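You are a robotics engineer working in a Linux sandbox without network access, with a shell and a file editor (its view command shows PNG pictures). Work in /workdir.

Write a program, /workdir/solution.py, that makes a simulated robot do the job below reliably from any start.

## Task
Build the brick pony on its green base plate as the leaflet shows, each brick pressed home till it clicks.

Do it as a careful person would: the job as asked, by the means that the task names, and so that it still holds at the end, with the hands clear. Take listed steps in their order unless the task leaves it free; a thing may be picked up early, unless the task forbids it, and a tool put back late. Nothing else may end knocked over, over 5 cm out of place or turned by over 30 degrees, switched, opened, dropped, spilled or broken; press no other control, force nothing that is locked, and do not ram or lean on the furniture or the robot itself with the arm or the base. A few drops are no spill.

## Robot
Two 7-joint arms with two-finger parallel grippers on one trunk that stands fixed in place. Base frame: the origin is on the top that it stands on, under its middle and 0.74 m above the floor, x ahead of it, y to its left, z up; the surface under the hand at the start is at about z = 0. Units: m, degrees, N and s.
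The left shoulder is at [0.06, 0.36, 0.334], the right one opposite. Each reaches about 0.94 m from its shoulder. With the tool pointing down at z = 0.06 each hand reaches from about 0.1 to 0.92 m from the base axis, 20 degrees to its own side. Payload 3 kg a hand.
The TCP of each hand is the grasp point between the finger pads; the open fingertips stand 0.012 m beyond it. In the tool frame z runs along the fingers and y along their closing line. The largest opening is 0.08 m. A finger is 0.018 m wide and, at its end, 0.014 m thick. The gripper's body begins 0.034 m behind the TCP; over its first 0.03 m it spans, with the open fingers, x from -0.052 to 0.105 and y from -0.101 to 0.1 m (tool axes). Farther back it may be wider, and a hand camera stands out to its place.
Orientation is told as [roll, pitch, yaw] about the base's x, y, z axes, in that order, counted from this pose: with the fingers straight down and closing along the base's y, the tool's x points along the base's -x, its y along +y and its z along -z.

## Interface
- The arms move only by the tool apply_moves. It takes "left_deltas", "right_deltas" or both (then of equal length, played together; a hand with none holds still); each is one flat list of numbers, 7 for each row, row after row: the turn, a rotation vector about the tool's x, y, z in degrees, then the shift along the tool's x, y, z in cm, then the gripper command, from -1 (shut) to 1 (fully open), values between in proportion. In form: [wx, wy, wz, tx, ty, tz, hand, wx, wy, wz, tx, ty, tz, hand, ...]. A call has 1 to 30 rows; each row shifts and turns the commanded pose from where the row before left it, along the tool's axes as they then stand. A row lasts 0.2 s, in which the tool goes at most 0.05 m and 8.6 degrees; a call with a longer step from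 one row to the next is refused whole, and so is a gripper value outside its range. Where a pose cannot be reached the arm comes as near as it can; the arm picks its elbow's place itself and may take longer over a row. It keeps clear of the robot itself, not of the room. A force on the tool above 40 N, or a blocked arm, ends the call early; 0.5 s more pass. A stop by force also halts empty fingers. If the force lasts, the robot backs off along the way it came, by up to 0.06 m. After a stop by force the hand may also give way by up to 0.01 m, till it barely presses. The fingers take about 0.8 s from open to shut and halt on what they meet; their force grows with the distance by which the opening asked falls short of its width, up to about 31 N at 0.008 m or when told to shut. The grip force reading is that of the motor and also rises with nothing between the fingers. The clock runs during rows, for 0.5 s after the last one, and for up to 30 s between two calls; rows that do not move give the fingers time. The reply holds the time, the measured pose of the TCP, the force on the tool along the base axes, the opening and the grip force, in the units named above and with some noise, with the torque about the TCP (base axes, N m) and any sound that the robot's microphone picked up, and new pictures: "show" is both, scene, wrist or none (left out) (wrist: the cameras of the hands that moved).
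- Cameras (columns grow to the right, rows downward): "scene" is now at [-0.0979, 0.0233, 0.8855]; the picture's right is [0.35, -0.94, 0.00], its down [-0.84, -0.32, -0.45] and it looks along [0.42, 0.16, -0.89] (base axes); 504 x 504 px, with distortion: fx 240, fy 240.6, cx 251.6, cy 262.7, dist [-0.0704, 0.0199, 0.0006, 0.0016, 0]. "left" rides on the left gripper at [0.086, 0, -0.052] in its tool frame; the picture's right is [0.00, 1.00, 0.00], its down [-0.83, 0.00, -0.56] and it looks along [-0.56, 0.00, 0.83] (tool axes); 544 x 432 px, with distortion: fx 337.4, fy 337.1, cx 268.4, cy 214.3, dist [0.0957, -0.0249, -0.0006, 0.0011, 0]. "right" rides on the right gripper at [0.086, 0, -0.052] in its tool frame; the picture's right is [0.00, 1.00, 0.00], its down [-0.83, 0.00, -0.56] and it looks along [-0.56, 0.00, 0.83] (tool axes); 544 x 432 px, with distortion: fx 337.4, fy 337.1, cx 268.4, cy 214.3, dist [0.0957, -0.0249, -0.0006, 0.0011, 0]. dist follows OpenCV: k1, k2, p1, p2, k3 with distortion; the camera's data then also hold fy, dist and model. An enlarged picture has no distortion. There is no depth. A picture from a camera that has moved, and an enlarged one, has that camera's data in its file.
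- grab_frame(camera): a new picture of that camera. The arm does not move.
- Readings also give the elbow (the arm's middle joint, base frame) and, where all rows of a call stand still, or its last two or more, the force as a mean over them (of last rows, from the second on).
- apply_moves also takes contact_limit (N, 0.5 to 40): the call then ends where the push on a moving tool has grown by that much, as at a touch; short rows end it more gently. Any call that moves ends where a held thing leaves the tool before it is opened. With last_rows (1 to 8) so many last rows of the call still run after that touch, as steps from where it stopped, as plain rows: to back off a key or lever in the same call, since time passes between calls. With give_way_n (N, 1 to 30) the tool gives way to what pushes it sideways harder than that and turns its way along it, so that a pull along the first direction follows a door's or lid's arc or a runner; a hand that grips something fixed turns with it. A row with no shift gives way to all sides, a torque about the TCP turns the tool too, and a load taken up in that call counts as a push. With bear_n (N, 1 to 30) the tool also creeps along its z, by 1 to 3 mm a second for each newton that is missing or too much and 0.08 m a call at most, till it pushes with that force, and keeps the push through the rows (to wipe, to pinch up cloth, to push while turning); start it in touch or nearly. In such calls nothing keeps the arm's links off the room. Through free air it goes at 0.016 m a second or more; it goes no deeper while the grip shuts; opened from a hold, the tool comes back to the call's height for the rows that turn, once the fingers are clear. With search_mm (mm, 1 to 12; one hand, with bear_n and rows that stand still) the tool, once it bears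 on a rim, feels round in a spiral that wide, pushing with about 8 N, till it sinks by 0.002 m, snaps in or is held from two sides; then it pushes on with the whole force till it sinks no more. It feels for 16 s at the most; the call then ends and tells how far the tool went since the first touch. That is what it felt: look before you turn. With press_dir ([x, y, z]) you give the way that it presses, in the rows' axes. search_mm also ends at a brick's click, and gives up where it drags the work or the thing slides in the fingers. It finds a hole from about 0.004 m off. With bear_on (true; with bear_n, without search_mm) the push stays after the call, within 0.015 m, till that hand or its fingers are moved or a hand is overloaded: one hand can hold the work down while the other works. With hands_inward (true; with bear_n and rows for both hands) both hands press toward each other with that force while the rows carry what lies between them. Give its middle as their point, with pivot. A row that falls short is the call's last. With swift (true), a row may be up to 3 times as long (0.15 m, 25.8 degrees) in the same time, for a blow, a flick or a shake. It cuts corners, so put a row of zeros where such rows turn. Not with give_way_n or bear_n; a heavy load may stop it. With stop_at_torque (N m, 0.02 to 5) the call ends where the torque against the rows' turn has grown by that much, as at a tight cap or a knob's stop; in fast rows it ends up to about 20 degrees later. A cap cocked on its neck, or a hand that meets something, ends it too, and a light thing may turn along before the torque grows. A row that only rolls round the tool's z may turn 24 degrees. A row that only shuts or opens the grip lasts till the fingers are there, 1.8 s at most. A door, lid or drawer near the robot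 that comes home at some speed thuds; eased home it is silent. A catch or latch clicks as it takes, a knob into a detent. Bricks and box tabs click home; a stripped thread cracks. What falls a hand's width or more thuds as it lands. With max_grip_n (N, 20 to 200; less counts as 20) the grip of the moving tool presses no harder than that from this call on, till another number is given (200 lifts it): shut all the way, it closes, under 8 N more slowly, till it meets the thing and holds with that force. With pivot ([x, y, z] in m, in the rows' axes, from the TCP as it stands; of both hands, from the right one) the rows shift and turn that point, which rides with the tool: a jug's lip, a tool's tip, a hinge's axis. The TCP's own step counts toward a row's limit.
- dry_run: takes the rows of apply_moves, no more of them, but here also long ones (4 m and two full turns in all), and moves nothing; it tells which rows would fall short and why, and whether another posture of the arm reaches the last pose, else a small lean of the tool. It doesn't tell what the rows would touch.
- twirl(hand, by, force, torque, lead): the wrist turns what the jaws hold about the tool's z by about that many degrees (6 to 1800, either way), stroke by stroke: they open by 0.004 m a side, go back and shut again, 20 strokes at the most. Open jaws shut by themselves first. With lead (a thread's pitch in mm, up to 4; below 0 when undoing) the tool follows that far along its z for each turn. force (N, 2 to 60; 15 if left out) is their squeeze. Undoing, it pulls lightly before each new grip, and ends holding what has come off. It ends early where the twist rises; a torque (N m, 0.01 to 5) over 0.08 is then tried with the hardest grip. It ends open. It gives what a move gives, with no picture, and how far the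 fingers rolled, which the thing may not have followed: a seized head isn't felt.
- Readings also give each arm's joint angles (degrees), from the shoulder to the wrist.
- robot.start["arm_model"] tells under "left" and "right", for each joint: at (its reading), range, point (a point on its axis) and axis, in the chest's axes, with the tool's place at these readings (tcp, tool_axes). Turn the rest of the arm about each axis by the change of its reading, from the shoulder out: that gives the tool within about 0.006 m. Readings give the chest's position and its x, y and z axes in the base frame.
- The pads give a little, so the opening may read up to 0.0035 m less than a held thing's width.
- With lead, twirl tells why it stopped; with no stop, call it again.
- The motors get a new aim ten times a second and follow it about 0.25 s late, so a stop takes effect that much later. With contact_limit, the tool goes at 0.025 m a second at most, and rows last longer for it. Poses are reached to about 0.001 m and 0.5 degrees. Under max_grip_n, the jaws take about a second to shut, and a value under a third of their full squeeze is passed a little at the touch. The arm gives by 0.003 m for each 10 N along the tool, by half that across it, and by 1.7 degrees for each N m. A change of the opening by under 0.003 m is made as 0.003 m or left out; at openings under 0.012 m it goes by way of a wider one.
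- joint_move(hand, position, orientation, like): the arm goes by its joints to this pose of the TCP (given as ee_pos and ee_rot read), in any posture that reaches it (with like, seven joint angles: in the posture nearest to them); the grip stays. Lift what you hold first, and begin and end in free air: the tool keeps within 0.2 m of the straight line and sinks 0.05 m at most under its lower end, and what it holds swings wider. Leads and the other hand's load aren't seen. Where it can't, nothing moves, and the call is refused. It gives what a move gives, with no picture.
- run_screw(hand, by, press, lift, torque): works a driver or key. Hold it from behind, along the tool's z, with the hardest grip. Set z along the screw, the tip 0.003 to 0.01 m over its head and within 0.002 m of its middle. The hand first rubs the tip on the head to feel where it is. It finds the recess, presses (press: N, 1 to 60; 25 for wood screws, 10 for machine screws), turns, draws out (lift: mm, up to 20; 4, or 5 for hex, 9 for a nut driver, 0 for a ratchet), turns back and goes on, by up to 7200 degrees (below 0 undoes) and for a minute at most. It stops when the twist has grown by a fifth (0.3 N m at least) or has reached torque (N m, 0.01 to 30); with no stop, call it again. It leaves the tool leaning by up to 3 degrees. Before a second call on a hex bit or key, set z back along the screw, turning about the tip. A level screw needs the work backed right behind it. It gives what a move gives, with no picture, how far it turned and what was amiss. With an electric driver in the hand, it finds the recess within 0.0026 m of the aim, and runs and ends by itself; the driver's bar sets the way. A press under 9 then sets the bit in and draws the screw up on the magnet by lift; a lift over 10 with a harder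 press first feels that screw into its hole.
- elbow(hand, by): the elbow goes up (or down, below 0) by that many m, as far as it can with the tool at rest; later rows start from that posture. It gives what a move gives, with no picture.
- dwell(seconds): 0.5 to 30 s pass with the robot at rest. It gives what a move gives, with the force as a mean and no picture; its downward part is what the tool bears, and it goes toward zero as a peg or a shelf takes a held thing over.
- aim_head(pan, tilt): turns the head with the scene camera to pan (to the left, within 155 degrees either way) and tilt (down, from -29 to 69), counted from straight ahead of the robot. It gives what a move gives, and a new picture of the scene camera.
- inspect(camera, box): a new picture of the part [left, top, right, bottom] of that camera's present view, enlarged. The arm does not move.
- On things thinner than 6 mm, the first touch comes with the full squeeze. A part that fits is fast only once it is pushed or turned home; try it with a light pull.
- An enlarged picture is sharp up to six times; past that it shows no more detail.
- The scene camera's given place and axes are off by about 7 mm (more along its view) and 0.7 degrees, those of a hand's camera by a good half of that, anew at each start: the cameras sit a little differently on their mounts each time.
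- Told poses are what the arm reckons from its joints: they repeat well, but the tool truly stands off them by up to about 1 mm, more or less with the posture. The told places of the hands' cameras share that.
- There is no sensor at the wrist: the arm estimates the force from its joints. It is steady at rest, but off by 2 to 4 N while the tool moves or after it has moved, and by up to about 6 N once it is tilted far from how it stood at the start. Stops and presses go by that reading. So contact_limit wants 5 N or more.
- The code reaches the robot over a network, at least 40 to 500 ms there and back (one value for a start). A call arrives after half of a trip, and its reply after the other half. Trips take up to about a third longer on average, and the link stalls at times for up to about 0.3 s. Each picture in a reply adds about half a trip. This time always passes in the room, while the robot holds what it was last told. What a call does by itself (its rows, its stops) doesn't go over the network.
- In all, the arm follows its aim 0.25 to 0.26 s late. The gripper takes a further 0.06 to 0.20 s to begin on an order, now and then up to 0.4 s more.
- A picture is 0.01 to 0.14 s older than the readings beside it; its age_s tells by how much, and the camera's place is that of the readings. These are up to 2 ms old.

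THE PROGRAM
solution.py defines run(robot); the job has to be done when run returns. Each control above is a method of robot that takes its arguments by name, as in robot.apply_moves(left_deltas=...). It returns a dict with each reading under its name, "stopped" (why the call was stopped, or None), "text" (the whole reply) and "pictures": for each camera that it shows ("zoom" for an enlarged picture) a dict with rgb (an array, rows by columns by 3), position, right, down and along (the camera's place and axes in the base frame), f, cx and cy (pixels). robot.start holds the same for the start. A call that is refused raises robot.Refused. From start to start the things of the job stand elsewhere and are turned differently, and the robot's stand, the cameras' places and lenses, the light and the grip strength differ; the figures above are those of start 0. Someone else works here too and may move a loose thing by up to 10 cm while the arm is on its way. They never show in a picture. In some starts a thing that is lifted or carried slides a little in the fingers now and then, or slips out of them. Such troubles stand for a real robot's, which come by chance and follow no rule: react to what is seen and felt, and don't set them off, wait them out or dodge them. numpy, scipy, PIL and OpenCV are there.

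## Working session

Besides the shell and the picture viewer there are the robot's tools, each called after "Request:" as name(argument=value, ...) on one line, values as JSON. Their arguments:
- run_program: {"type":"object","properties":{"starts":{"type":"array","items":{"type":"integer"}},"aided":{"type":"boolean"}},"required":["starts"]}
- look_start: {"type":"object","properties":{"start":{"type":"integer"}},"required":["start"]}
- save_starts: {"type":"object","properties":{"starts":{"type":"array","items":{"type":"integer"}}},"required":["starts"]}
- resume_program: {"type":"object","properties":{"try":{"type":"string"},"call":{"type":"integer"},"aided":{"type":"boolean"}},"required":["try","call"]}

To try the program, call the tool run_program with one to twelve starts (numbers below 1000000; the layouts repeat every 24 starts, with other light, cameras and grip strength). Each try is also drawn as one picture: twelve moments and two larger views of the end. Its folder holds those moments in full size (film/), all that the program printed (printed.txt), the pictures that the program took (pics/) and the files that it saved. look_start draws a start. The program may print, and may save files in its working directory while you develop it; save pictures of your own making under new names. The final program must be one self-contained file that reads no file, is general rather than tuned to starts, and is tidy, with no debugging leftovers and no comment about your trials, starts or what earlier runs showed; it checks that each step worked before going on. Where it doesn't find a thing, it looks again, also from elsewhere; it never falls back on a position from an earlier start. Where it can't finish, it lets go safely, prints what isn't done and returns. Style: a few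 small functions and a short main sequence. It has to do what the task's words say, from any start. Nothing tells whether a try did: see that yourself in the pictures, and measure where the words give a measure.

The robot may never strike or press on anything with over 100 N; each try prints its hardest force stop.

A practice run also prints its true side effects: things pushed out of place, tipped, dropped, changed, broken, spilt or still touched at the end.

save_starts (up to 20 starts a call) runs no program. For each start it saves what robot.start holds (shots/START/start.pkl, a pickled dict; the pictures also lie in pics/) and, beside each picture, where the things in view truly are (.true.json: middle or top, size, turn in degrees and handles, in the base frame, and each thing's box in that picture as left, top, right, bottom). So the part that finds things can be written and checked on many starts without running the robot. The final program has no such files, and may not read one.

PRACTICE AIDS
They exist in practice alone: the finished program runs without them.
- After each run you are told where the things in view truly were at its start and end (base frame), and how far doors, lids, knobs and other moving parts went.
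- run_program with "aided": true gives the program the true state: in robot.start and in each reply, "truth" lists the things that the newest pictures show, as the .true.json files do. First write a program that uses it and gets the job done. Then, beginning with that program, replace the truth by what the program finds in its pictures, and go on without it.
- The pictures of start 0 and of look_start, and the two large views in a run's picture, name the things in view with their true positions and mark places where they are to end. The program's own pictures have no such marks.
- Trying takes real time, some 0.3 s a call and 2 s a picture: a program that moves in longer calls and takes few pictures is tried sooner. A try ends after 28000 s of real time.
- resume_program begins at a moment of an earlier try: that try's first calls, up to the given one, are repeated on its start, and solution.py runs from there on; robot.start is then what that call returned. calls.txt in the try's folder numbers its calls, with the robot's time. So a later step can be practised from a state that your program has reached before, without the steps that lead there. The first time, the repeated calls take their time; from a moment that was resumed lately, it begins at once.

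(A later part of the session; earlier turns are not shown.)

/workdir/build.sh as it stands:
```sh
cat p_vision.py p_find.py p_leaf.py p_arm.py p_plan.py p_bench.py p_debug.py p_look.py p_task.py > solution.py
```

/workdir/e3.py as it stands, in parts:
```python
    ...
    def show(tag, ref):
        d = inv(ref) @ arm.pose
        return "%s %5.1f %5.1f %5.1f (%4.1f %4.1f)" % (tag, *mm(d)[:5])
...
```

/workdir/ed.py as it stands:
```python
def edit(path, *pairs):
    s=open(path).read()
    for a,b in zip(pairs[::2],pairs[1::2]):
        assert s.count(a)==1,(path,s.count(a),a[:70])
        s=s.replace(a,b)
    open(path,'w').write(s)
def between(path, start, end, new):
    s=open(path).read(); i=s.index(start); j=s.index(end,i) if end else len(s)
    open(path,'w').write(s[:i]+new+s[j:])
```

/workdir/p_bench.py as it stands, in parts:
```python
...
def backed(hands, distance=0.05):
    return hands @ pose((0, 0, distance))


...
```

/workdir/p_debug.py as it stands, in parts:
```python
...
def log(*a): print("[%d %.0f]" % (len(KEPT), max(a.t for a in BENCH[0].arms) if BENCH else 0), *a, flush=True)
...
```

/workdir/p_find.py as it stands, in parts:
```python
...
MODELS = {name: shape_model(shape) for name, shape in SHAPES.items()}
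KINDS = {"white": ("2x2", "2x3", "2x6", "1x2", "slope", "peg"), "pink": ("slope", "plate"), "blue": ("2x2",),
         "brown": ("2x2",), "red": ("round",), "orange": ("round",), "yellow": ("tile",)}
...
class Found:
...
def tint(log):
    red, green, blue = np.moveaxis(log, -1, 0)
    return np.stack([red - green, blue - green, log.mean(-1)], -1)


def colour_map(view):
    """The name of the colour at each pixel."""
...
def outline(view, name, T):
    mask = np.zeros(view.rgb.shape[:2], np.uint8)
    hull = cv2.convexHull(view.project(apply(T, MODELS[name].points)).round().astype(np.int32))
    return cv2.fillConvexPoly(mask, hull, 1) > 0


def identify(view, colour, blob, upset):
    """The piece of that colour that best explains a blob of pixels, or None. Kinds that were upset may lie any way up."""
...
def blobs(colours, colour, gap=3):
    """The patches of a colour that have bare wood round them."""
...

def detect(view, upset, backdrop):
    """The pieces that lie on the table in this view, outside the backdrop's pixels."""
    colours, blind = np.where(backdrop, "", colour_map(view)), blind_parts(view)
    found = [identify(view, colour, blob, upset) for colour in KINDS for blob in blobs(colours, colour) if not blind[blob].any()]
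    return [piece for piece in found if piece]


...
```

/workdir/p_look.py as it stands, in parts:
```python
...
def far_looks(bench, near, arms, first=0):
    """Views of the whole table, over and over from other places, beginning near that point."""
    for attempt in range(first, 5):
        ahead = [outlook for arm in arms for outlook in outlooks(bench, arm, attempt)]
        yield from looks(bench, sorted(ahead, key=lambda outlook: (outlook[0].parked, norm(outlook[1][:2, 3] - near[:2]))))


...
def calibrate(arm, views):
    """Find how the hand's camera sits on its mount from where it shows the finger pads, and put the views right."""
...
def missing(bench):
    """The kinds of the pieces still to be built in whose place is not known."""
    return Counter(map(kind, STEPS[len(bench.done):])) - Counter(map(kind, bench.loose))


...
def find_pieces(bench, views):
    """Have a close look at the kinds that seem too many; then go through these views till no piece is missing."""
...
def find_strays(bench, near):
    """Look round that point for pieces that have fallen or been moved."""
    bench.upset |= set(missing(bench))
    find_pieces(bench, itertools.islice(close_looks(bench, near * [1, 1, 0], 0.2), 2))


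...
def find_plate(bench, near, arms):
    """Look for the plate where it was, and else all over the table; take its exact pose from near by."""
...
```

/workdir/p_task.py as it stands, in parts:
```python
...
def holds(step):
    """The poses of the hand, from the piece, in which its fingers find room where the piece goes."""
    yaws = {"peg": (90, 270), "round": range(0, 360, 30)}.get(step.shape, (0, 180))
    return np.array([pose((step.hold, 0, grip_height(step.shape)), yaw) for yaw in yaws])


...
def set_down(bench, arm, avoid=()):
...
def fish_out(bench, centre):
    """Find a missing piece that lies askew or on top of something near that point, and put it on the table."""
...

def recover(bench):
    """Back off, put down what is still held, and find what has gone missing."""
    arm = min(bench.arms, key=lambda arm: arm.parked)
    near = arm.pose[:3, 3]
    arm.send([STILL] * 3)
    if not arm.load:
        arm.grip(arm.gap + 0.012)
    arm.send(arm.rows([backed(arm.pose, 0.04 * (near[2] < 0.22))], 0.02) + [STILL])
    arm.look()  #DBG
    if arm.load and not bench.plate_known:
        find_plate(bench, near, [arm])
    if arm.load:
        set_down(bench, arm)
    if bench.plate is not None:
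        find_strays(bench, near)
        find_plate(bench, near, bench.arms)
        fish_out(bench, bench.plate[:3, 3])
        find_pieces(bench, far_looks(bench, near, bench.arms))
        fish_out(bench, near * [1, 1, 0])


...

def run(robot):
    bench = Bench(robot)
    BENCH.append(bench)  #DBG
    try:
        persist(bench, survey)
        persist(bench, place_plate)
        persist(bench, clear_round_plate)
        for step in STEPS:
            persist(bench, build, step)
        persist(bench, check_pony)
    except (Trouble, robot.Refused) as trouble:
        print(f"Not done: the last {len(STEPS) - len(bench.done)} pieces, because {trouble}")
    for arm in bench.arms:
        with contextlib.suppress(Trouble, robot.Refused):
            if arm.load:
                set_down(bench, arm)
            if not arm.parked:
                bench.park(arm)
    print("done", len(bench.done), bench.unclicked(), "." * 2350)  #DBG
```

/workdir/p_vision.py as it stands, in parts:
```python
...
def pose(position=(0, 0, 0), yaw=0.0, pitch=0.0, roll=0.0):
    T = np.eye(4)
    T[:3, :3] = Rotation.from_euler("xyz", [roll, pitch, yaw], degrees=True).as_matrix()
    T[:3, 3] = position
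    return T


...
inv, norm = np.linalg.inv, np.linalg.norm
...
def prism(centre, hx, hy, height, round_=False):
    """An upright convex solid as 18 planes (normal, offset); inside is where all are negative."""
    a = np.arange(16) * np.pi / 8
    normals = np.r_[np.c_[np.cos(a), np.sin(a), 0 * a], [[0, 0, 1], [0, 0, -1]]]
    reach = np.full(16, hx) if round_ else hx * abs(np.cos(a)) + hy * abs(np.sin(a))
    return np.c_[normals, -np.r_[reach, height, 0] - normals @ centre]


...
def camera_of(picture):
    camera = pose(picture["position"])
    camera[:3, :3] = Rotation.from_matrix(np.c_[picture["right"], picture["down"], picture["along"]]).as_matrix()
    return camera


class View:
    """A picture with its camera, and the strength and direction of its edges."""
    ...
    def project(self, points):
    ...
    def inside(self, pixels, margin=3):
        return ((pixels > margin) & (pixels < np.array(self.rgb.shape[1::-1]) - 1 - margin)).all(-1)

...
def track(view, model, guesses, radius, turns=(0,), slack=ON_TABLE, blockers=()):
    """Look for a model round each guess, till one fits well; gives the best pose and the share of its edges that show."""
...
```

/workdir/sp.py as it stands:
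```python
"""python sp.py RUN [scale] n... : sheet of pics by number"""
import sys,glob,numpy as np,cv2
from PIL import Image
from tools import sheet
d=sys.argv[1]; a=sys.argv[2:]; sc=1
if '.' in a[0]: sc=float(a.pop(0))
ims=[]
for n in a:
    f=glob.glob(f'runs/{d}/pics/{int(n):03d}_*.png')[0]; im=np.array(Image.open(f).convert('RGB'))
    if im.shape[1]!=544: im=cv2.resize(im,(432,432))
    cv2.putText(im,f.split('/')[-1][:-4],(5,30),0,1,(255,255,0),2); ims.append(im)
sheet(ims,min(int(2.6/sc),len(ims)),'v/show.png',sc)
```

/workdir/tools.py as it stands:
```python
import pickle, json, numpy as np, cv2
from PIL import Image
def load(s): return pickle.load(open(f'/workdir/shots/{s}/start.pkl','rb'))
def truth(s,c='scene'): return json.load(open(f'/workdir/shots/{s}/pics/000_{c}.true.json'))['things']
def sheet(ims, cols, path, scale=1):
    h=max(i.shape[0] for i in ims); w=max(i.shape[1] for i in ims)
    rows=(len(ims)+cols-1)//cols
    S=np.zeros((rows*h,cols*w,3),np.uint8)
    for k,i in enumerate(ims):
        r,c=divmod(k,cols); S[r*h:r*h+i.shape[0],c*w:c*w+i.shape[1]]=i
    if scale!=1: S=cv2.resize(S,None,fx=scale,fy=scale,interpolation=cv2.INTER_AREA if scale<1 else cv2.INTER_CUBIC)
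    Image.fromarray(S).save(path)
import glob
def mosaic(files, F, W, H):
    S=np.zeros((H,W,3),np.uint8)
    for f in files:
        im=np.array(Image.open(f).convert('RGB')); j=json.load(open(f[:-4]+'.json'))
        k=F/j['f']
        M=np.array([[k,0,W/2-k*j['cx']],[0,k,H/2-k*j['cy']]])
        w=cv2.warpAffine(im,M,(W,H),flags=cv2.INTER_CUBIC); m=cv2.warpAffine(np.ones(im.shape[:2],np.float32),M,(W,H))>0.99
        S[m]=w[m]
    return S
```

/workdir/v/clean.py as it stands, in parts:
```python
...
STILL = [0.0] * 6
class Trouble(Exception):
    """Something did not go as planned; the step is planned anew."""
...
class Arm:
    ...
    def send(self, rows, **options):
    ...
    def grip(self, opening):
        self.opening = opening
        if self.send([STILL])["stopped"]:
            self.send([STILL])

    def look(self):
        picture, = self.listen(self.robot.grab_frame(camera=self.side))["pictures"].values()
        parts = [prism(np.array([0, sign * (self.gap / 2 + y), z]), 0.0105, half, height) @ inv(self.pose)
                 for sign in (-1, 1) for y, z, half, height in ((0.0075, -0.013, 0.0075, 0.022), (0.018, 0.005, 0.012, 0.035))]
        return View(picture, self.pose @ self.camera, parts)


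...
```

View /workdir/v/show.png

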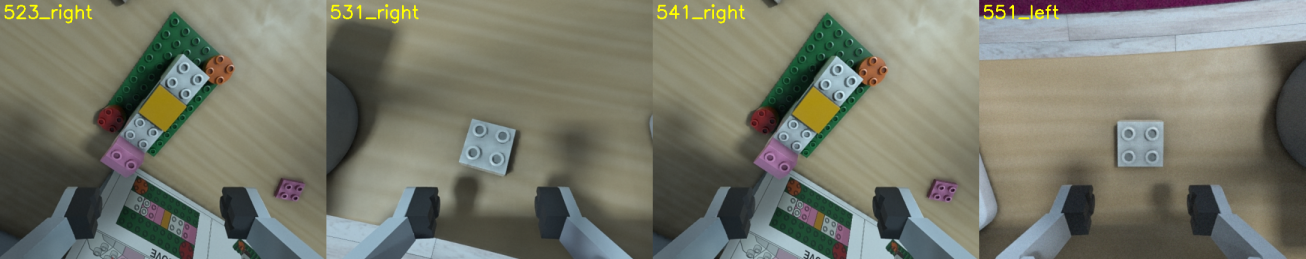

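```bash
cd /workdir && for r in 023_start27 034_start51 037_start51; do echo == $r; grep -A3 -E "pick white 2x2 0 (left|right) \[ *-?[0-9]{1,2}\.[0-9]* +-1[45]" runs/$r/printed.txt | grep -E "pick|dry|TROUBLE|grip" | cut -c1-260; done; echo; grep -h "\] dry" runs/03[3-9]*/printed.txt | sed 's/^\[[0-9 ]*\] dry //' | sed 's/[0-9.]\+/N/g' | sort | uniq -c | sort -rn | head -5 | cut -c1-250; echo; grep -h "TROUBLE" runs/03[349]*/printed.txt | sed 's/^\[[0-9 ]*\] //' | sort | uniq -c | sort -rn | cut -c1-150
```

```text
== 023_start27
[75 729] pick white 2x2 0 left [  15.37 -151.39   18.     -0.     28.     -3.21] hold [ 0.  0. 18.  0. 28.  0.]
[75 729] dry left hand would fall short: row 9, 10, 11, 12, 13 (row 9: the arm would meet the robot's body; short by 0.048 m and 4.0 degrees; no clear posture reaches the last pose from here; it does with the tool turned by [-13.0, 1.0, 7.0] degrees about the 
[75 735] dry left hand would fall short: row 13 (row 13: the arm would meet the robot's body; short by 0.003 m and 0.0 degrees; another posture of the arm reaches the last pose)
[78 743] pick white 2x2 0 left [  15.37 -151.39   18.      0.    -28.    176.79] hold [  0.   0.  18.   0. -28. 180.]
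== 034_start51
[86 1046] pick white 2x2 0 left [  13.35 -151.72   18.     -0.     28.     -3.35] hold [ 0.  0. 18.  0. 28.  0.]
[86 1046] dry left hand would fall short: row 9, 10, 11, 12, 13 (row 9: the arm would meet the robot's body; short by 0.065 m and 5.0 degrees; no clear posture reaches the last pose from here; it does with the tool turned by [-13.0, 1.0, 7.0] degrees about the
[89 1062] pick white 2x2 0 left [  13.35 -151.72   18.      0.    -28.    176.65] hold [  0.   0.  18.   0. -28. 180.]
== 037_start51

      2 left hand would fall short: row N, N, N (row N: the arm would meet the robot's body; short by N m and N degrees; no clear posture reaches the last pose from here; it does with the tool turned by [-N, N, N] degrees about the base axes
      1 left hand would fall short: row N, N, N, N, N, N (row N: the arm would meet the other arm; short by N m and N degrees; no clear posture reaches the last pose from here; it does with the tool turned by [-N, N, N] degrees about the b
      1 left hand would fall short: row N, N, N, N, N (row N: the arm would meet the robot's body; short by N m and N degrees; no clear posture reaches the last pose from here; it does with the tool turned by [-N, N, N] degrees about the bas
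      1 left hand would fall short: row N, N, N, N, N (row N: the arm would meet the other arm; short by N m and N degrees; no clear posture reaches the last pose from here; it does with the tool turned by [-N, N, N] degrees about the base
      1 left hand would fall short: row N, N, N, N, N (row N: joint N, N at its end (N is at the shoulder); short by N m and N degrees; another posture of the arm reaches the last pose)

     19 TROUBLE the piece has slipped out of the fingers
      6 TROUBLE the white piece is not where it was
      5 TROUBLE no orange round is to be seen
      4 TROUBLE the white piece is out of reach
      3 TROUBLE the red piece is not where it was
      3 TROUBLE the pony is not where it was
      3 TROUBLE the brown piece is not where it was
      3 TROUBLE no white 2x3 is to be seen
      2 TROUBLE the pink piece is not where it was
      2 TROUBLE the left arm finds no clear way
      1 TROUBLE the yellow piece is not where it was
      1 TROUBLE the right hand did not get to its place: stopped in row 3 (right hand): the force on the tool passed its limit at 44 N (the readings a
      1 TROUBLE the piece did not click
      1 TROUBLE the orange piece is not where it was
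      1 TROUBLE the left hand did not get to its place: stopped in row 5 (left hand): the force on the tool passed its limit at 45 N (the readings are
```

```bash
cd /workdir && ls runs/040_start100/pics | grep png | sort -n | awk -F_ '$1>780' | sed 's/.png//; s/_right/r/; s/_left/l/; s/_zoom/Z/' | tr '\n' ' '
```

```text
783r 786r 789r 792r 795r 801l 804l 807l 810l 813l 814Z 818l 827l 829l 838Z 842l 849l 851l 862Z 865l 873l 875l 884Z 889l 901l 904l 907l 908Z 912l 921l 923l 932Z 941r 948r 951r 954r 955Z 960r 967r 969r 1007Z 1019l 1026l 1028l 1039Z 1043l 1050l 1052l 1057l 1067Z 1072l 1079l 1083l 1088l 1089Z 1094l 1100l 1103l 1106l 1109l 1114l 1117l 1121l 1126l 1129l 1132l 1135l 1149r 1152r 1156r 1160r 1163r 1167r 1171r 1174r 1179r 1194l 1197l 1200l 1203l 1206l 1211l 1215l 1218l 1221l 1235r 1238r 1242r 1246r 1249r 1253r 1256r 1259r 1264r 1282l 1292r 1295r 1299r 1302r 1306r 1309r 1312r 1317r 1335l 1338l 1342l 1345l 1348l 1353l 1356l 1359l 1362l 
```

```bash
cd /workdir && ls runs/040_start100/pics | grep png | sort -n | awk -F_ '$1>1362' | sed 's/.png//; s/_right/r/; s/_left/l/; s/_zoom/Z/' | tr '\n' ' '; python sp.py 040_start100 0.6 1057 1072 1079 1083 1088 1094 1100 1103 1106 1109 1114 1117
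```

```text
(no output)
```

View /workdir/v/show.png

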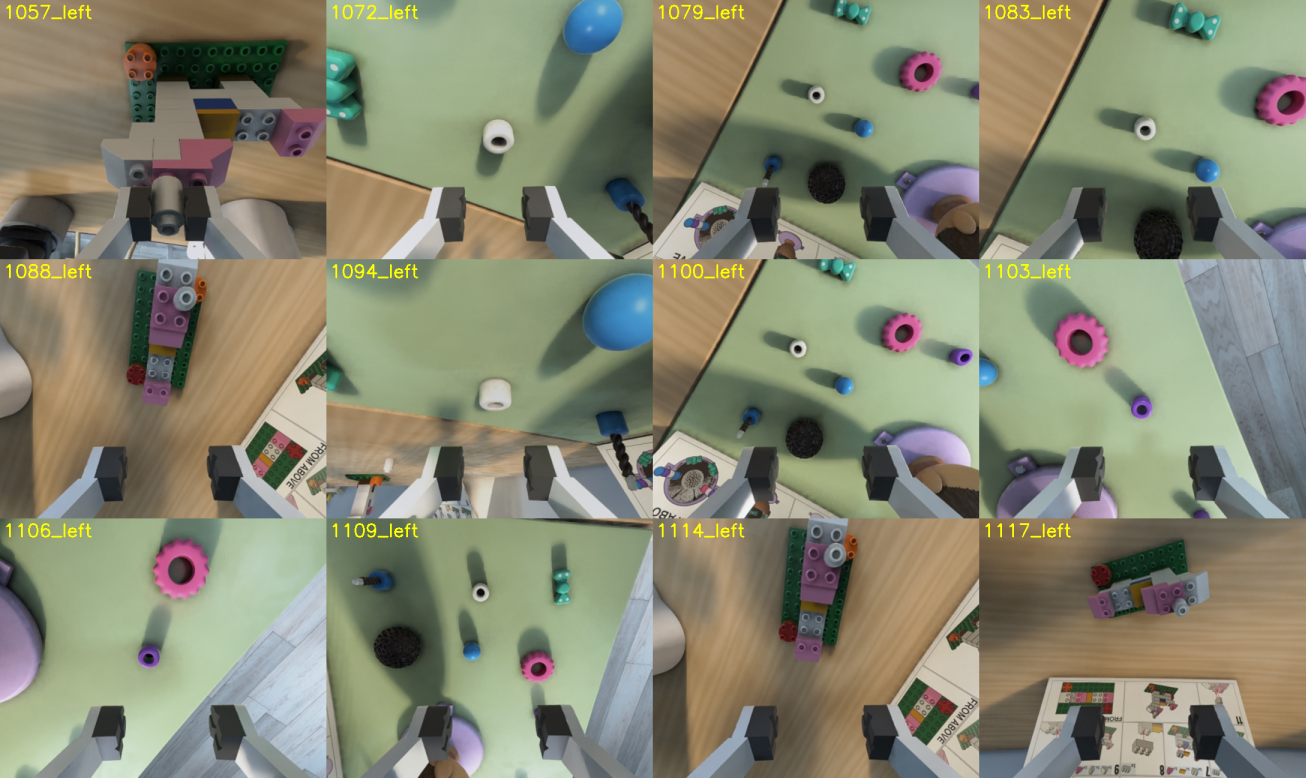

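```bash
cd /workdir && python - <<'EOF'
import pickle,numpy as np
L=pickle.load(open('layouts.pkl','rb'))
print([(p[0],p[1],p[2][:2,3].round(3).tolist()) for p in L[4] if p[1]=='peg'])
EOF
grep -h "pick white peg" runs/023_start28/printed.txt runs/034_start52/printed.txt | cut -c1-120; ls runs/040_start100/pics | grep png | sort -n | head -50 | sed 's/.png//; s/_right/r/; s/_left/l/; s/_zoom/Z/' | tr '\n' ' '; python sp.py 040_start100 0.43 1126 1129 1132 1135 1149 1152 1156 1160 1163 1167 1171 1174 1179 1194 1197 1200 1203 1206 1211 1215 1218 1221 1235 1238
```

```text
[('white', 'peg', [0.312, 0.189]), ('white', 'peg', [0.379, -0.008]), ('white', 'peg', [0.33, 0.542]), ('white', 'peg', [0.241, 0.636])]
[115 1374] pick white peg 0 left [378.06  -7.37  18.     0.    -0.   179.77] hold [ 0.  0. 18.  0.  0. 90.]
[119 1408] pick white peg 0 right [311.61 189.71  18.    -0.     0.    -0.09] hold [ 0.  0. 18.  0.  0.  0.]
[121 1458] pick white peg 0 left [340.    20.    18.     0.     0.    23.62] hold [  0.   0.  18.   0.   0. -90.]
[134 1598] pick white peg 0 left [ 340.     0.    18.     0.     0.  -142.1] hold [ 0.  0. 18.  0.  0. 90.]
[118 1617] pick white peg 0 left [378.79 -11.68  18.    -0.     0.   179.05] hold [ 0.  0. 18.  0.  0. 90.]
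[122 1657] pick white peg 0 right [313.92 186.04  18.     0.    -0.    -0.33] hold [ 0.  0. 18.  0.  0.  0.]
[124 1714] pick white peg 0 left [340.    20.    18.     0.     0.    23.61] hold [  0.   0.  18.   0.   0. -90.]
000l 000r 000_scene 011_scene 012Z 016l 019l 023l 027l 030l 039r 042r 046r 050r 053r 058r 066l 070l 071Z 077l 085l 087l 099Z 103l 111l 113l 124Z 129l 140Z 143l 151l 153l 166Z 180r 194Z 205l 213l 216l 226Z 229l 240l 243l 247l 248Z 251l 260l 262l 272Z 277l 287Z 
```

View /workdir/v/show.png

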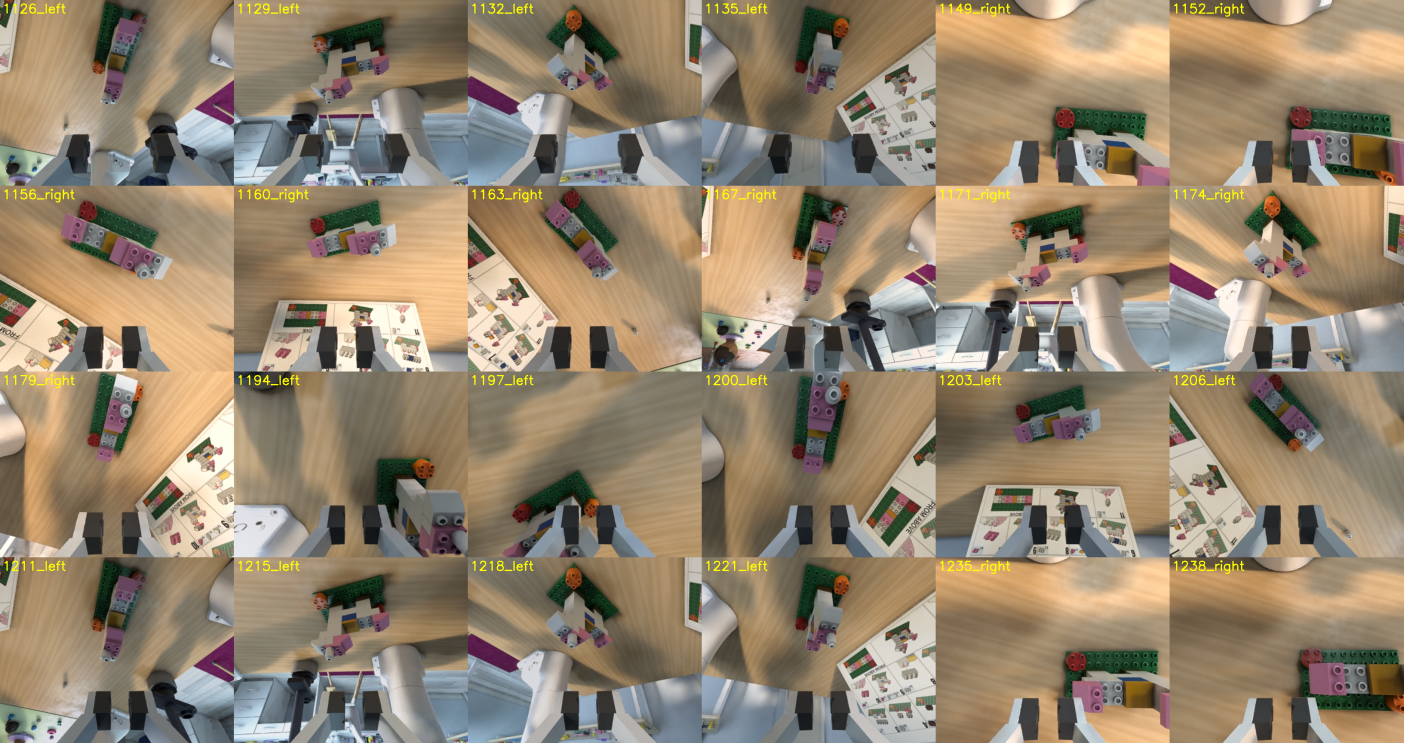

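```bash
cd /workdir && export OMP_NUM_THREADS=1 && sh build.sh && cat > pv.py <<'EOF'
"""views from the pics of a clean run"""
import glob,json,numpy as np,solution as S
from PIL import Image
from tools import load
S.log=lambda *a:None
_s=load(0)
NOM={side:S.inv(S.pose(_s[side+'_ee_pos'],*_s[side+'_ee_rot'][::-1]))@S.camera_of(_s['pictures'][side]) for side in('left','right')}
def files(d): return sorted([f for f in glob.glob(f'runs/{d}/pics/*.png') if f.endswith(('left.png','right.png')) and '/000_' not in f],key=lambda f:int(f.split('/')[-1].split('_')[0]))
def side(f): return f.split('_')[-1][:-4]
def view(f,cams=NOM,gap=0.08):
    p=json.load(open(f[:-4]+'.json')); p['rgb']=np.array(Image.open(f).convert('RGB'))
    H=S.camera_of(p)@S.inv(NOM[side(f)])
    parts=[S.prism(np.array([0,sg*(gap/2+y),z]),0.0105,half,h)@S.inv(H) for sg in(-1,1) for y,z,half,h in((0.0075,-0.013,0.0075,0.022),(0.018,0.005,0.012,0.035))]
    v=S.View(p,H@cams[side(f)],parts); v.hand=H; v.name=f.split('/')[-1][:-4]; return v
def survey(d):
    out,cams={}, {}
    for sd in('left','right'):
        vs=[view(f) for f in files(d)[:10] if side(f)==sd][:5]
        a=type('A',(),dict(camera=NOM[sd],gap=0.08,side=sd))()
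        S.calibrate(a,vs); out[sd]=vs; cams[sd]=a.camera
    return out,cams
def at(d,n,cams,gap=0.08): return view(glob.glob(f'runs/{d}/pics/{n:03d}_*.png')[0],cams,gap)
EOF
cat > t68.py <<'EOF'
import pv,sys,glob,pickle,numpy as np,cv2,solution as S
ds=sorted(d[5:] for r in('023','026','033','034','039','040') for d in glob.glob(f'runs/{r}_start*'))[int(sys.argv[1])::2]
R=[]
for d in ds:
    try: V,cams=pv.survey(d)
    except Exception as e: print(d,e); continue
    for sd,vs in V.items():
        for v in vs:
            t=S.tint(np.log(v.smooth))
            for p in S.detect(v,set(),np.zeros(v.rgb.shape[:2],bool)):
                m=S.outline(v,p.shape,p.pose); ring=(cv2.dilate(m.astype(np.uint8),np.ones((31,31)))>0)&~(cv2.dilate(m.astype(np.uint8),np.ones((5,5)))>0)
                R.append((d,sd,v.name,p.colour,p.shape,p.pose[:2,3],p.score,np.median(t[m],0),np.median(t[ring],0)))
pickle.dump(R,open(f'v/tints{sys.argv[1]}.pkl','wb'))
EOF
time (python t68.py 0 & python t68.py 1; wait)
```

```text
023_start25 the left camera does not show its fingers
023_start27 the left camera does not show its fingers
023_start29 the left camera does not show its fingers
023_start31 the left camera does not show its fingers
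023_start26 the left camera does not show its fingers
023_start28 the left camera does not show its fingers
023_start30 the left camera does not show its fingers
023_start32 the left camera does not show its fingers
real	9m17.855s
user	18m18.078s
sys	0m4.072s
```

```bash
cd /workdir && cat > t69.py <<'EOF'
import pickle,numpy as np,collections
np.set_printoptions(precision=2,suppress=True,linewidth=170)
R=pickle.load(open('v/tints0.pkl','rb'))+pickle.load(open('v/tints1.pkl','rb'))
G=collections.defaultdict(list)
for r in R: G[r[0],r[1]].append(r)
rows=[]
for k,rs in G.items():
    med=np.median([r[8] for r in rs],0)
    for r in rs: rows.append((r[8][0]-med[0],r[8][1]-med[1],r[7][0]-r[8][0],r[7][1]-r[8][1],med[0],r))
print(len(rows),'median red range',np.percentile([x[4] for x in rows],(0,50,100)))
rows.sort(key=lambda x:x[0])
for x in rows[:22]: r=x[5]; print(np.array(x[:5]),r[0],r[2],r[3],r[4],r[5],int(r[6]))
print('white by own tint')
W=sorted([x for x in rows if x[5][3]=='white'],key=lambda x:-x[2])
for x in W[:22]: r=x[5]; print(np.array(x[:5]),r[0],r[2],r[3],r[4],r[5],int(r[6]))
print(np.percentile([x[2] for x in W],(1,50,95,99)),np.percentile([x[0] for x in rows],(1,5,50,95,99)))
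print([(x[5][0],x[5][5].round(2).tolist(),round(float(x[0]),2),round(float(x[2]),2)) for x in W if x[5][4]=='peg' and x[5][5][1]>0.5 and x[2]<0])
EOF
python t69.py
```

```text
2153 median red range [-0.07  0.04  0.18]
[-0.23 -0.01  0.05  0.18  0.14] 040_start100 023_left white peg [0.33 0.54] 6
[-0.23 -0.01  0.09  0.2   0.14] 040_start100 019_left white peg [0.34 0.54] 5
[-0.19  0.18 -0.1   0.11  0.18] 034_start54 028_left white 2x2 [0.08 0.14] 38
[-0.15  0.17 -0.14  0.17  0.17] 034_start49 030_left white 2x2 [0.11 0.13] 31
[-0.14  0.16  0.27  0.36  0.15] 033_start46 027_left pink slope [0.13 0.17] 35
[-0.13  0.14  0.27  0.34  0.15] 033_start46 020_left pink slope [0.13 0.17] 35
[-0.13  0.12  0.14 -0.03  0.17] 034_start49 022_left brown 2x2 [0.11 0.13] 60
[-0.12  0.13 -0.06  0.1   0.17] 034_start49 022_left white 2x2 [0.17 0.22] 20
[-0.11  0.12  0.47 -0.4   0.15] 033_start46 023_left orange round [ 0.2 -0. ] 45
[-0.11  0.11  0.49 -0.52  0.15] 033_start46 027_left orange round [ 0.2 -0. ] 33
[-0.1   0.1  -0.12  0.18  0.15] 033_start46 023_left white 2x6 [ 0.26 -0.04] 151
[-0.1   0.11  0.3   0.4   0.18] 034_start54 021_left pink slope [0.19 0.16] 42
[-0.1   0.12  0.25  0.43  0.18] 034_start54 028_left pink slope [0.19 0.16] 41
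[-0.1   0.12  0.17  0.31  0.12] 034_start49 051_right pink plate [ 0.2  -0.01] 58
[-0.1   0.13 -0.08  0.12  0.15] 033_start46 023_left white slope [0.26 0.07] 41
[-0.1   0.12  0.3   0.43  0.17] 034_start49 027_left pink plate [ 0.2  -0.01] 53
[-0.1   0.12 -0.12  0.13  0.12] 034_start49 051_right white 1x2 [ 0.23 -0.06] 6
[-0.1   0.1   0.29  0.41  0.18] 034_start54 025_left pink slope [ 0.28 -0.01] 59
[-0.1   0.1   0.27  0.41  0.15] 033_start46 027_left pink slope [ 0.17 -0.08] 35
[-0.09  0.11  0.3   0.45  0.17] 034_start49 030_left pink plate [ 0.2  -0.02] 47
[-0.09  0.07  0.15 -1.34  0.18] 034_start54 025_left yellow tile [ 0.33 -0.09] 41
[-0.08  0.1   0.14 -0.91  0.15] 033_start46 020_left yellow tile [0.21 0.17] 40
white by own tint
[-0.23 -0.01  0.09  0.2   0.14] 040_start100 019_left white peg [0.34 0.54] 5
[-0.23 -0.01  0.05  0.18  0.14] 040_start100 023_left white peg [0.33 0.54] 6
[-0.01  0.08  0.04  0.17  0.07] 034_start54 048_right white 1x2 [ 0.28 -0.02] 18
[-0.02  0.04 -0.03  0.13  0.02] 039_start64 023_left white 2x2 [0.22 0.23] 16
[-0.04  0.05 -0.04  0.13  0.06] 033_start62 025_left white 2x2 [0.29 0.18] 11
[-0.03  0.04 -0.04  0.12  0.03] 026_start41 026_left white 2x2 [0.22 0.07] 24
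[-0.03  0.06 -0.04  0.08  0.05] 040_start99 026_left white peg [0.27 0.13] 5
[-0.03  0.07 -0.04  0.08  0.07] 034_start51 027_left white peg [0.26 0.13] 5
[-0.03  0.05 -0.04  0.1   0.01] 026_start48 045_right white 2x2 [ 0.19 -0.2 ] 35
[-0.04  0.08 -0.04  0.07 -0.02] 040_start98 051_right white peg [ 0.23 -0.04] 8
[-0.04  0.08 -0.05  0.08  0.04] 034_start50 053_right white peg [ 0.23 -0.04] 7
[-0.04  0.06 -0.05  0.12  0.07] 039_start65 026_left white 2x2 [0.23 0.07] 27
[-0.03  0.07 -0.05  0.11  0.02] 034_start50 032_left white 2x2 [0.06 0.14] 34
[-0.04  0.07 -0.05  0.08  0.02] 033_start47 029_left white peg [0.06 0.12] 5
[-0.03  0.07 -0.05  0.1   0.01] 040_start98 029_left white 2x2 [0.06 0.14] 33
[-0.04  0.07 -0.05  0.08  0.02] 034_start47 028_left white peg [0.06 0.12] 5
[-0.03  0.07 -0.06  0.09  0.02] 034_start53 031_left white peg [0.04 0.13] 4
[-0.02  0.05 -0.06  0.08 -0.  ] 040_start103 026_left white 1x2 [0.28 0.08] 18
[-0.03  0.05 -0.06  0.07  0.05] 040_start105 052_right white peg [0.17 0.01] 6
[-0.03  0.05 -0.06  0.08  0.03] 039_start64 052_right white peg [0.19 0.  ] 7
[-0.03  0.05 -0.06  0.08  0.04] 033_start57 048_right white peg [0.17 0.01] 8
[-0.01  0.03 -0.06  0.08  0.01] 040_start103 047_right white peg [ 0.1  -0.12] 7
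[-0.17 -0.14 -0.09 -0.05] [-0.08 -0.03  0.    0.03  0.06]
[('039_start56', [0.23, 0.51], -0.01, -0.08), ('040_start104', [0.23, 0.51], -0.0, -0.09), ('039_start56', [0.23, 0.51], -0.02, -0.09), ('040_start96', [0.4, 0.52], -0.01, -0.1), ('040_start102', [0.38, 0.54], 0.0, -0.1), ('026_start48', [0.4, 0.52], -0.0, -0.11), ('039_start72', [0.4, 0.52], -0.0, -0.11), ('034_start54', [0.38, 0.54], -0.01, -0.11), ('039_start56', [0.23, 0.51], 0.0, -0.12), ('040_start104', [0.23, 0.52], 0.02, -0.12), ('040_start104', [0.23, 0.51], -0.02, -0.12), ('040_start96', [0.4, 0.52], -0.01, -0.13), ('039_start72', [0.4, 0.52], -0.0, -0.14), ('040_start102', [0.38, 0.54], -0.0, -0.14), ('026_start48', [0.4, 0.52], -0.01, -0.14), ('034_start54', [0.38, 0.54], 0.01, -0.15)]
```

```bash
cd /workdir && cat > /tmp/e.py <<'EOF'
from ed import *
edit('p_find.py',
'''def detect(view, upset, backdrop):''','''def on_green(view, blob):
    """Whether the ground round a white patch is greener than wood, as that of the side table with its white beads is."""
    ring = (cv2.dilate(blob.astype(np.uint8), np.ones((25, 25))) > 0) & ~blob
    own, ground = (np.median(tint(np.log(view.smooth[part])), 0) for part in (blob, ring))
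    return (own - ground)[:2].sum() > 0.18


def detect(view, upset, backdrop):''',
'''    found = [identify(view, colour, blob, upset) for colour in KINDS for blob in blobs(colours, colour) if not blind[blob].any()]
''','''    found = [identify(view, colour, blob, upset) for colour in KINDS for blob in blobs(colours, colour)
             if not (blind[blob].any() or colour == "white" and on_green(view, blob))]
''')
between('p_task.py','def recover(bench):','def run(robot):','''def back_off(bench):
    """Take the working hand clear and put down what it still holds. Gives where it was."""
    arm = min(bench.arms, key=lambda arm: arm.parked)
    near = arm.pose[:3, 3]
    arm.send([STILL] * 3)
    if not arm.load:
        arm.grip(arm.gap + 0.012)
    arm.send(arm.rows([backed(arm.pose, 0.04 * (near[2] < 0.22))], 0.02) + [STILL])
    arm.look()  #DBG
    if arm.load and not bench.plate_known:
        find_plate(bench, near, [arm])
    if arm.load:
        set_down(bench, arm)
    return near


def recover(bench):
    """Back off and find what has gone missing: near the hand, on the plate, or anywhere on the table."""
    near = back_off(bench)
    if bench.plate is not None:
        find_strays(bench, near)
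        find_plate(bench, near, bench.arms)
        try:
            fish_out(bench, bench.plate[:3, 3])
        except Trouble as error:  #DBG
            log("FISH TROUBLE", error)  #DBG
            back_off(bench)  #DBG
        except Trouble:
            back_off(bench)
        find_pieces(bench, far_looks(bench, near, bench.arms))
        fish_out(bench, near * [1, 1, 0])


def persist(bench, job, *arguments):
    """Go on with a job till it is done, recovering from what goes wrong on the way."""
    trouble, troubles = None, 0
    for _ in range(30):
        try:
            if trouble:
                recover(bench)
            if job(bench, *arguments):
                return
            trouble = None
        except (Trouble, bench.robot.Refused) as error:
            log("TROUBLE", error)
            trouble, troubles = error, troubles + (2 if missing(bench) else 1)
            if troubles >= 18:
                raise
    raise Trouble("the pieces could not be brought into a good position")


''')
EOF
PYTHONPATH=. python /tmp/e.py && sh build.sh && export OMP_NUM_THREADS=1 && cat > t70.py <<'EOF'
import pv,numpy as np,cv2,solution as S
np.set_printoptions(precision=3,suppress=True)
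d='040_start100'; V,cams=pv.survey(d)
def g(view,blob):
    ring=(cv2.dilate(blob.astype(np.uint8),np.ones((25,25)))>0)&~blob
    own,ground=(np.median(S.tint(np.log(view.smooth[part])),0) for part in(blob,ring)); return round(float((own-ground)[:2].sum()),2)
for v in V['left']+V['right']+[pv.at(d,n,cams,.03) for n in(1072,1079,1083,1094,1100,1109,1163,1206,1126,1167)]:
    C=S.colour_map(v); out=[]
    for name,P in(('peg',(.313,.188,.01)),('bead',(.33,.542,.005))):
        px=v.project(np.array([P]))
        if v.inside(px,10)[0]:
            m=S.outline(v,'peg',S.pose(np.array(P)*[1,1,0])); bl=[b for b in S.blobs(C,'white') if (b&m).any()]
            out.append((name,int(m.sum()),round(float((C[m]=='white').mean()),2),[g(v,b) for b in bl]))
    if out: print(v.name,out,[(p.pose[:2,3],int(p.score)) for p in S.detect(v,set(),np.zeros(C.shape,bool)) if p.shape=='peg'])
EOF
python t70.py; for s in 102 105; do ls runs/040_start$s/pics | grep png | sort -n | tail -62 | sed 's/.png//; s/_right/r/; s/_left/l/; s/_zoom/Z/' | tr '\n' ' '; echo; done
```

```text
016_left [('bead', 410, 0.15, [0.3])] []
019_left [('bead', 211, 0.4, [0.29])] []
023_left [('peg', 290, 0.81, [0.05]), ('bead', 412, 0.42, [0.28])] [(array([0.312, 0.187]), 15)]
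027_left [('peg', 327, 0.45, [0.05])] [(array([0.31 , 0.186]), 5), (array([ 0.378, -0.009]), 17)]
030_left [('peg', 348, 0.69, [0.06])] [(array([0.31 , 0.189]), 10)]
1072_left [('bead', 1979, 0.29, [0.21])] []
1079_left [('bead', 411, 0.36, [0.3])] []
1083_left [('bead', 793, 0.36, [0.3])] []
1094_left [('peg', 395, 0.39, [0.05]), ('bead', 2604, 0.27, [0.19])] []
1100_left [('bead', 423, 0.32, [0.3])] []
1109_left [('bead', 408, 0.11, [])] []
1163_right [('peg', 216, 0.34, [0.03])] []
1206_left [('peg', 294, 0.15, [0.03])] []
1126_left [('peg', 175, 0.13, [0.02]), ('bead', 121, 1.0, [0.02])] []
1167_right [('peg', 146, 0.05, []), ('bead', 94, 0.88, [-0.01])] []
393Z 397r 406r 408r 417Z 421r 429r 431r 441Z 446r 453r 455r 467Z 477l 483l 486l 489l 490Z 494l 506Z 517r 524r 526r 537Z 547l 558Z 568r 575r 577r 587Z 596l 607Z 615r 624r 626r 687Z 692r 699r 701r 717Z 727l 737Z 745r 753r 755r 798Z 803r 810r 812r 830Z 839l 851Z 860r 868r 870r 883Z 893l 904Z 912r 920r 922r 941r 
290l 299l 301l 308l 320Z 324l 331l 333l 345Z 348l 356l 358l 369Z 378r 389Z 397l 406l 408l 418Z 422l 433Z 436l 443l 445l 458Z 462l 474Z 477l 484l 486l 495Z 505r 513r 515r 525Z 528r 535r 537r 548Z 553r 560r 562r 643Z 651r 663Z 667r 674r 676r 681r 692Z 696r 704r 706r 719Z 723r 730r 732r 744Z 749r 756r 758r 773r 
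```

```bash
cd /workdir && export OMP_NUM_THREADS=1 && cat > t71.py <<'EOF'
import pv,numpy as np,cv2,solution as S
np.set_printoptions(precision=3,suppress=True)
d='040_start100'; V,cams=pv.survey(d)
for v in [pv.at(d,n,cams) for n in(66,70)]:
    print(v.name,S.mm(v.hand),[(p.colour,p.shape,p.pose[:2,3],int(p.score)) for p in S.detect(v,set(),np.zeros((432,544),bool))])
EOF
python t71.py; python - <<'EOF'
import glob,numpy as np
from PIL import Image
from tools import sheet
g=lambda d,n: np.array(Image.open(glob.glob(f'/workdir/runs/040_start{d}/pics/{n:03d}_*.png')[0]).convert('RGB'))
sheet([g(100,66),g(100,70),g(102,941),g(105,773)],2,'v/show.png')
EOF
```

```text
066_left [336.605 537.272 102.418  -0.166  15.086  32.868] []
070_left [335.404 537.558 103.013   0.024  14.925  92.268] []
```

View /workdir/v/show.png

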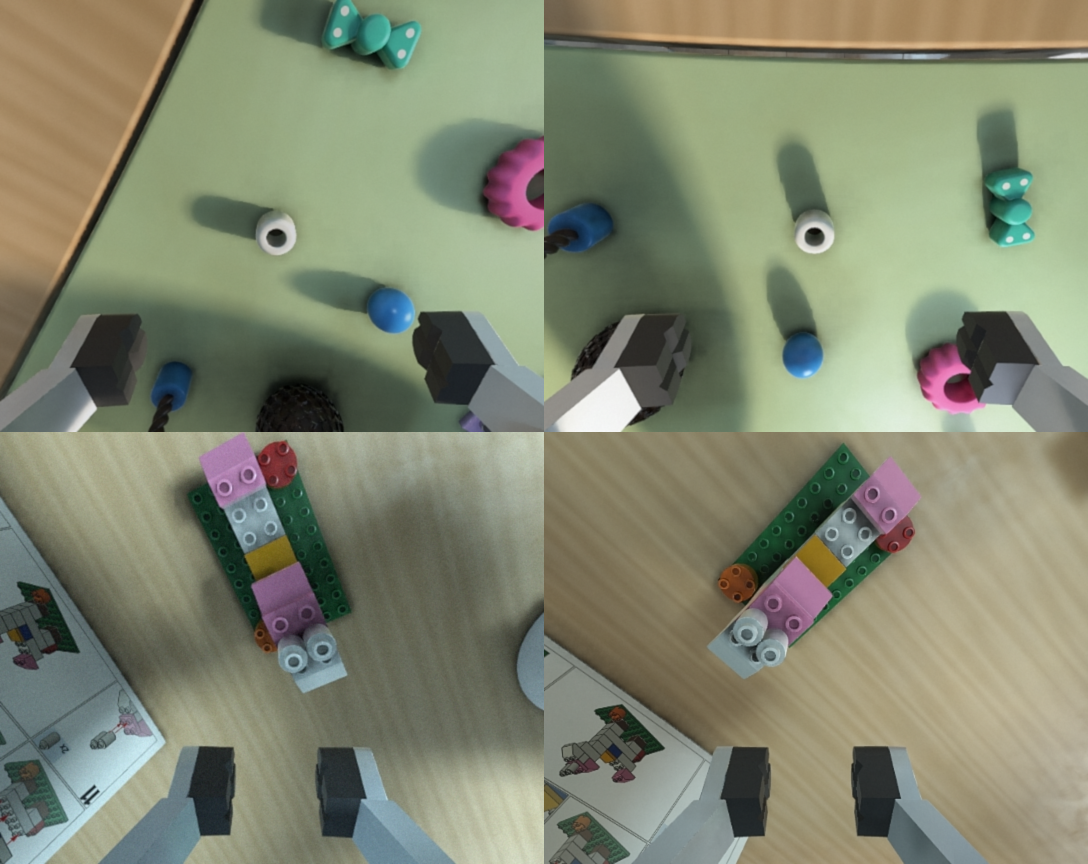

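```bash
cd /workdir && export OMP_NUM_THREADS=1 && cat > t71.py <<'EOF'
import pv,json,numpy as np,cv2,solution as S
np.set_printoptions(precision=2,suppress=True)
d='040_start100'; V,cams=pv.survey(d)
for f in pv.files(d):
    H=S.camera_of(json.load(open(f[:-4]+'.json')))@S.inv(pv.NOM[pv.side(f)]); n=int(f.split('/')[-1].split('_')[0])
    if n<1075 and min(S.norm(H[:2,3]-p) for p in((.312,.187),(.335,.54)))<0.03:
        v=pv.view(f,cams); C=S.colour_map(v); m=S.outline(v,'peg',S.pose((.312,.188,0)))
        p=S.Found('white','peg',S.pose((.312,.188,0)),1)
        print(v.name,H[:3,3],[(p.colour,p.shape,p.pose[:2,3],int(p.score)) for p in S.detect(v,set(),np.zeros((432,544),bool)) if p.shape=='peg'], m.any() and (C[m]=='white').mean(), S.track(v,S.MODELS['peg'],[p.pose],.012)[1])
EOF
python t71.py; grep -h -B4 "pop" runs/0{23,26,33,34,39}_start*/printed.txt | grep -c pop; for d in runs/0{23,26,33,34,39}_start*; do awk -v d=${d#runs/} '/=== step/{s=$5" "$7} /told.*pop/{printf "%s step %s; ", d, s}' $d/printed.txt; done
```

```text
066_left [0.34 0.54 0.1 ] [] False 0
070_left [0.34 0.54 0.1 ] [] False 0
658_left [0.34 0.54 0.1 ] [] False 0
661_left [0.34 0.54 0.1 ] [] False 0
719_left [0.34 0.54 0.1 ] [] False 0
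722_left [0.34 0.54 0.1 ] [] False 0
744_left [0.34 0.54 0.1 ] [] False 0
748_left [0.34 0.54 0.1 ] [] False 0
813_left [0.34 0.54 0.1 ] [] False 0
818_left [0.33 0.18 0.07] [] 0.9745222929936306 0.7596863165777591
1072_left [0.33 0.54 0.07] [] False 0
22
026_start35 step 17 plate; 026_start36 step 10 slope; 026_start36 step 10 slope; 026_start39 step 3 2x2; 026_start41 step 15 slope; 026_start41 step 18 peg; 026_start41 step 19 peg; 026_start45 step 16 slope; 026_start45 step 17 plate; 026_start45 step 17 plate; 026_start45 step 17 plate; 033_start40 step 10 slope; 033_start46 step 10 slope; 033_start57 step 10 slope; 033_start61 step 11 tile; 033_start62 step 15 slope; 034_start47 step 10 slope; 034_start49 step 16 slope; 034_start49 step 16 slope; 034_start55 step 18 peg; 039_start69 step 15 slope; 039_start69 step 16 slope; 
```

```bash
cd /workdir && grep -h -o "heard:[^']*" runs/0{23,26,33,34,39}_start*/printed.txt | sed 's/[0-9.]\+/N/g' | sort | uniq -c | sort -rn; for r in 026_start41 033_start62 039_start69 034_start55; do echo == $r; grep -B5 -A3 "told.*pop" runs/$r/printed.txt | grep -v "===\|pick\|colours" | sed 's/^\[[0-9 ]*\] *//; s/  */ /g' | cut -c1-110; done
```

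```text
    857 heard: click
     19 heard: pop
     11 heard: thud
      2 heard: click, pop
      1 heard: pop, click, pop, pop, pop, pop, click, click
== 026_start41
plate [-1.35 -1.21 -0.64 0.28 0.25 -0.03] 0.80 near [-0.02 0.04 0.01] 0.75
plate [-0.21 -0.21 -0.56 0.28 0.31 -0.02] 0.81 near [0.18 0.04 0.02] 0.70
miss 2 [-0.52 -0.33 0.43] 0.08 [-0.09 0.16] [ 0.6 -1.8 0.3]
push [-0.07 -0.4 2.47 -0.09 0.16 -0.08] [ 0.7 -2.6 3.4]
push [-0.07 -0.4 2.07 -0.09 0.16 -0.08] [ 0.3 -2.8 4.5]
told ['heard: pop']
push [-0.15 -0.61 1.47 -0.09 0.16 -0.08] [-0.2 -2.6 5.3]
told ['heard: click']
push [-0.06 -0.62 -0.04 -0.19 0.16 -0.08] [-0.7 -3.3 6.5]
--
again 18 7 1
borne [ 0.3 -0.15 -5.6 -0.2 -0.3 -0.02] [-1.43 -2.25 6.16] 1
again 2 2 1
borne [-2.12 -0.8 -4.98 0.1 0.1 -0.02] [-4.6 -1.28 15.96] 1
again 3 7 1
told ['heard: pop']
borne [ 0.16 -0.88 -5.6 -0.4 -0. 0.08] [-1.22 -1.3 15.44] 2
told ['heard: click']
--
borne [ 0.88 0.25 -5.1 0. 0.2 -0.12] [-1.09 -0.64 6.19] 1
again 2 1 1
borne [-1.12 -0.05 -4.99 -0.15 0.3 -0.22] [-3.25 -2.4 16.39] 1
again 3 7 1
fly right [392.16 -89.65 217.5 0. 0. 82.72] trials 9 lack 0.0080 True h 0.27 [ 0.02 -0.04 0.04 0.01 0.02 -0.01
told ['heard: pop']
borne [ 1.01 -0.41 -5.3 -0.1 -0.4 -0.22] [-1.8 -3.39 15.15] 2
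again 19 7 2
borne [ 0.51 0. -5.3 -0.1 0.2 -0.22] [-0.9 -1.7 6.37] 2
== 033_start62
miss 2 [-0.33 -0.02 0.27] 0.18 [ 0.11 -0.05] [ 0.5 0.7 -0.2]
push [-0.11 0.56 3.83 0.11 -0.05 -0.18] [-1.1 -0.8 3.7]
push [ 0.08 0.94 3.81 0.11 0.15 -0.08] [-3.3 0.6 10.8]
push [ 0.11 0.94 3.81 0.11 0.05 -0.08] [-2. -2.7 13.2]
push [ 0.04 0.68 3.81 0.21 0.15 -0.08] [-0.6 -0.4 14.9]
told ['heard: pop']
plate [-0.07 -0.08 0.83 -0.22 0.51 -0.07] 0.75 near [-0.6 -0.07 0.17] 0.71
TROUBLE the piece did not click
set down [341.59 2.28 17.6 0. -0.1 52.13] piece [ 338.48 -1.98 0.01 0.03 -0. -127.77]
== 039_start69
push [-0.4 -0.66 -0.64 0.07 -0.27 0.34] [-4.2 -1. 12. ]
push [-0.3 -0.67 -0.64 0.07 -0.27 0.34] [-2. -1.9 14.1]
push [-0.08 -0.76 -0.76 -0.03 -0.07 0.34] [ 0.2 -0.6 15.5]
told ['heard: click']
plate [ 4.91 -1.07 3.8 -0.03 -0.31 -0.49] 0.43
told ['heard: pop']
miss 3 [ 0.02 0.19 -0.96] -0.24 [-0.03 -0.27] [-1.7 0.3 -1.6]
told ['heard: click']
push [ 0.05 0.19 2.46 -0.03 -0.27 0.24] [0.5 0.6 0. ]
--
miss 2 [-0.12 0.4 0.32] 0.12 [ 0.08 -0.02] [0.3 0.7 2.7]
push [ 0.29 -0.25 2.88 0.08 -0.02 -0.12] [-1.9 0. 4.8]
push [ 0.27 -0.16 2.57 0.08 0.08 -0.12] [-2.7 -0.5 5.4]
push [ 0.43 -0.38 0.97 0.08 0.08 -0.12] [-2.8 0.4 5. ]
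push [ 0.81 -0.15 0.38 0.08 -0.02 -0.22] [-1.2 0.4 6.1]
told ['heard: click, pop']
push [ 1.67 -0.27 -0. 0.08 -0.22 -0.12] [-1.1 3.5 8.3]
push [ 2.26 0.2 -0.1 -0.02 -0.22 -0.12] [-1.5 0.8 10.7]
push [ 2.36 0.38 -0.21 -0.02 -0.12 -0.12] [-0.1 -0.8 13.7]
== 034_start55
miss 1 [-0.31 -0.59 0.24] 0.00 [-0.08 0.07] [ 1.5 0.8 -1.6]
push [ 0.79 -0.73 3.95 -0.08 0.07 -0.05] [-2.3 -2.2 5. ]
plate [ 0.09 0.12 0.31 -0.2 -0.08 0.07] 0.77 near [ 0.07 -0.08 0.03] 0.79
miss 1 [-0.08 0.11 -0. ] 0.00 [-0.16 0.12] [ 1.6 0.7 -0.9]
push [ 0.11 -0.17 2.9 -0.16 0.12 -0.23] [-1.2 -0.6 3.3]
told ['heard: pop']
push [ 0. -0.08 2.1 -0.16 0.12 -0.23] [-1.4 -1. 4.3]
push [ 0.03 -0.28 1.3 -0.16 0.12 -0.23] [-2. -1.2 5.1]
push [ 0.23 -0.25 0.8 -0.16 0.12 -0.23] [-0.1 -1.6 4.6]
```

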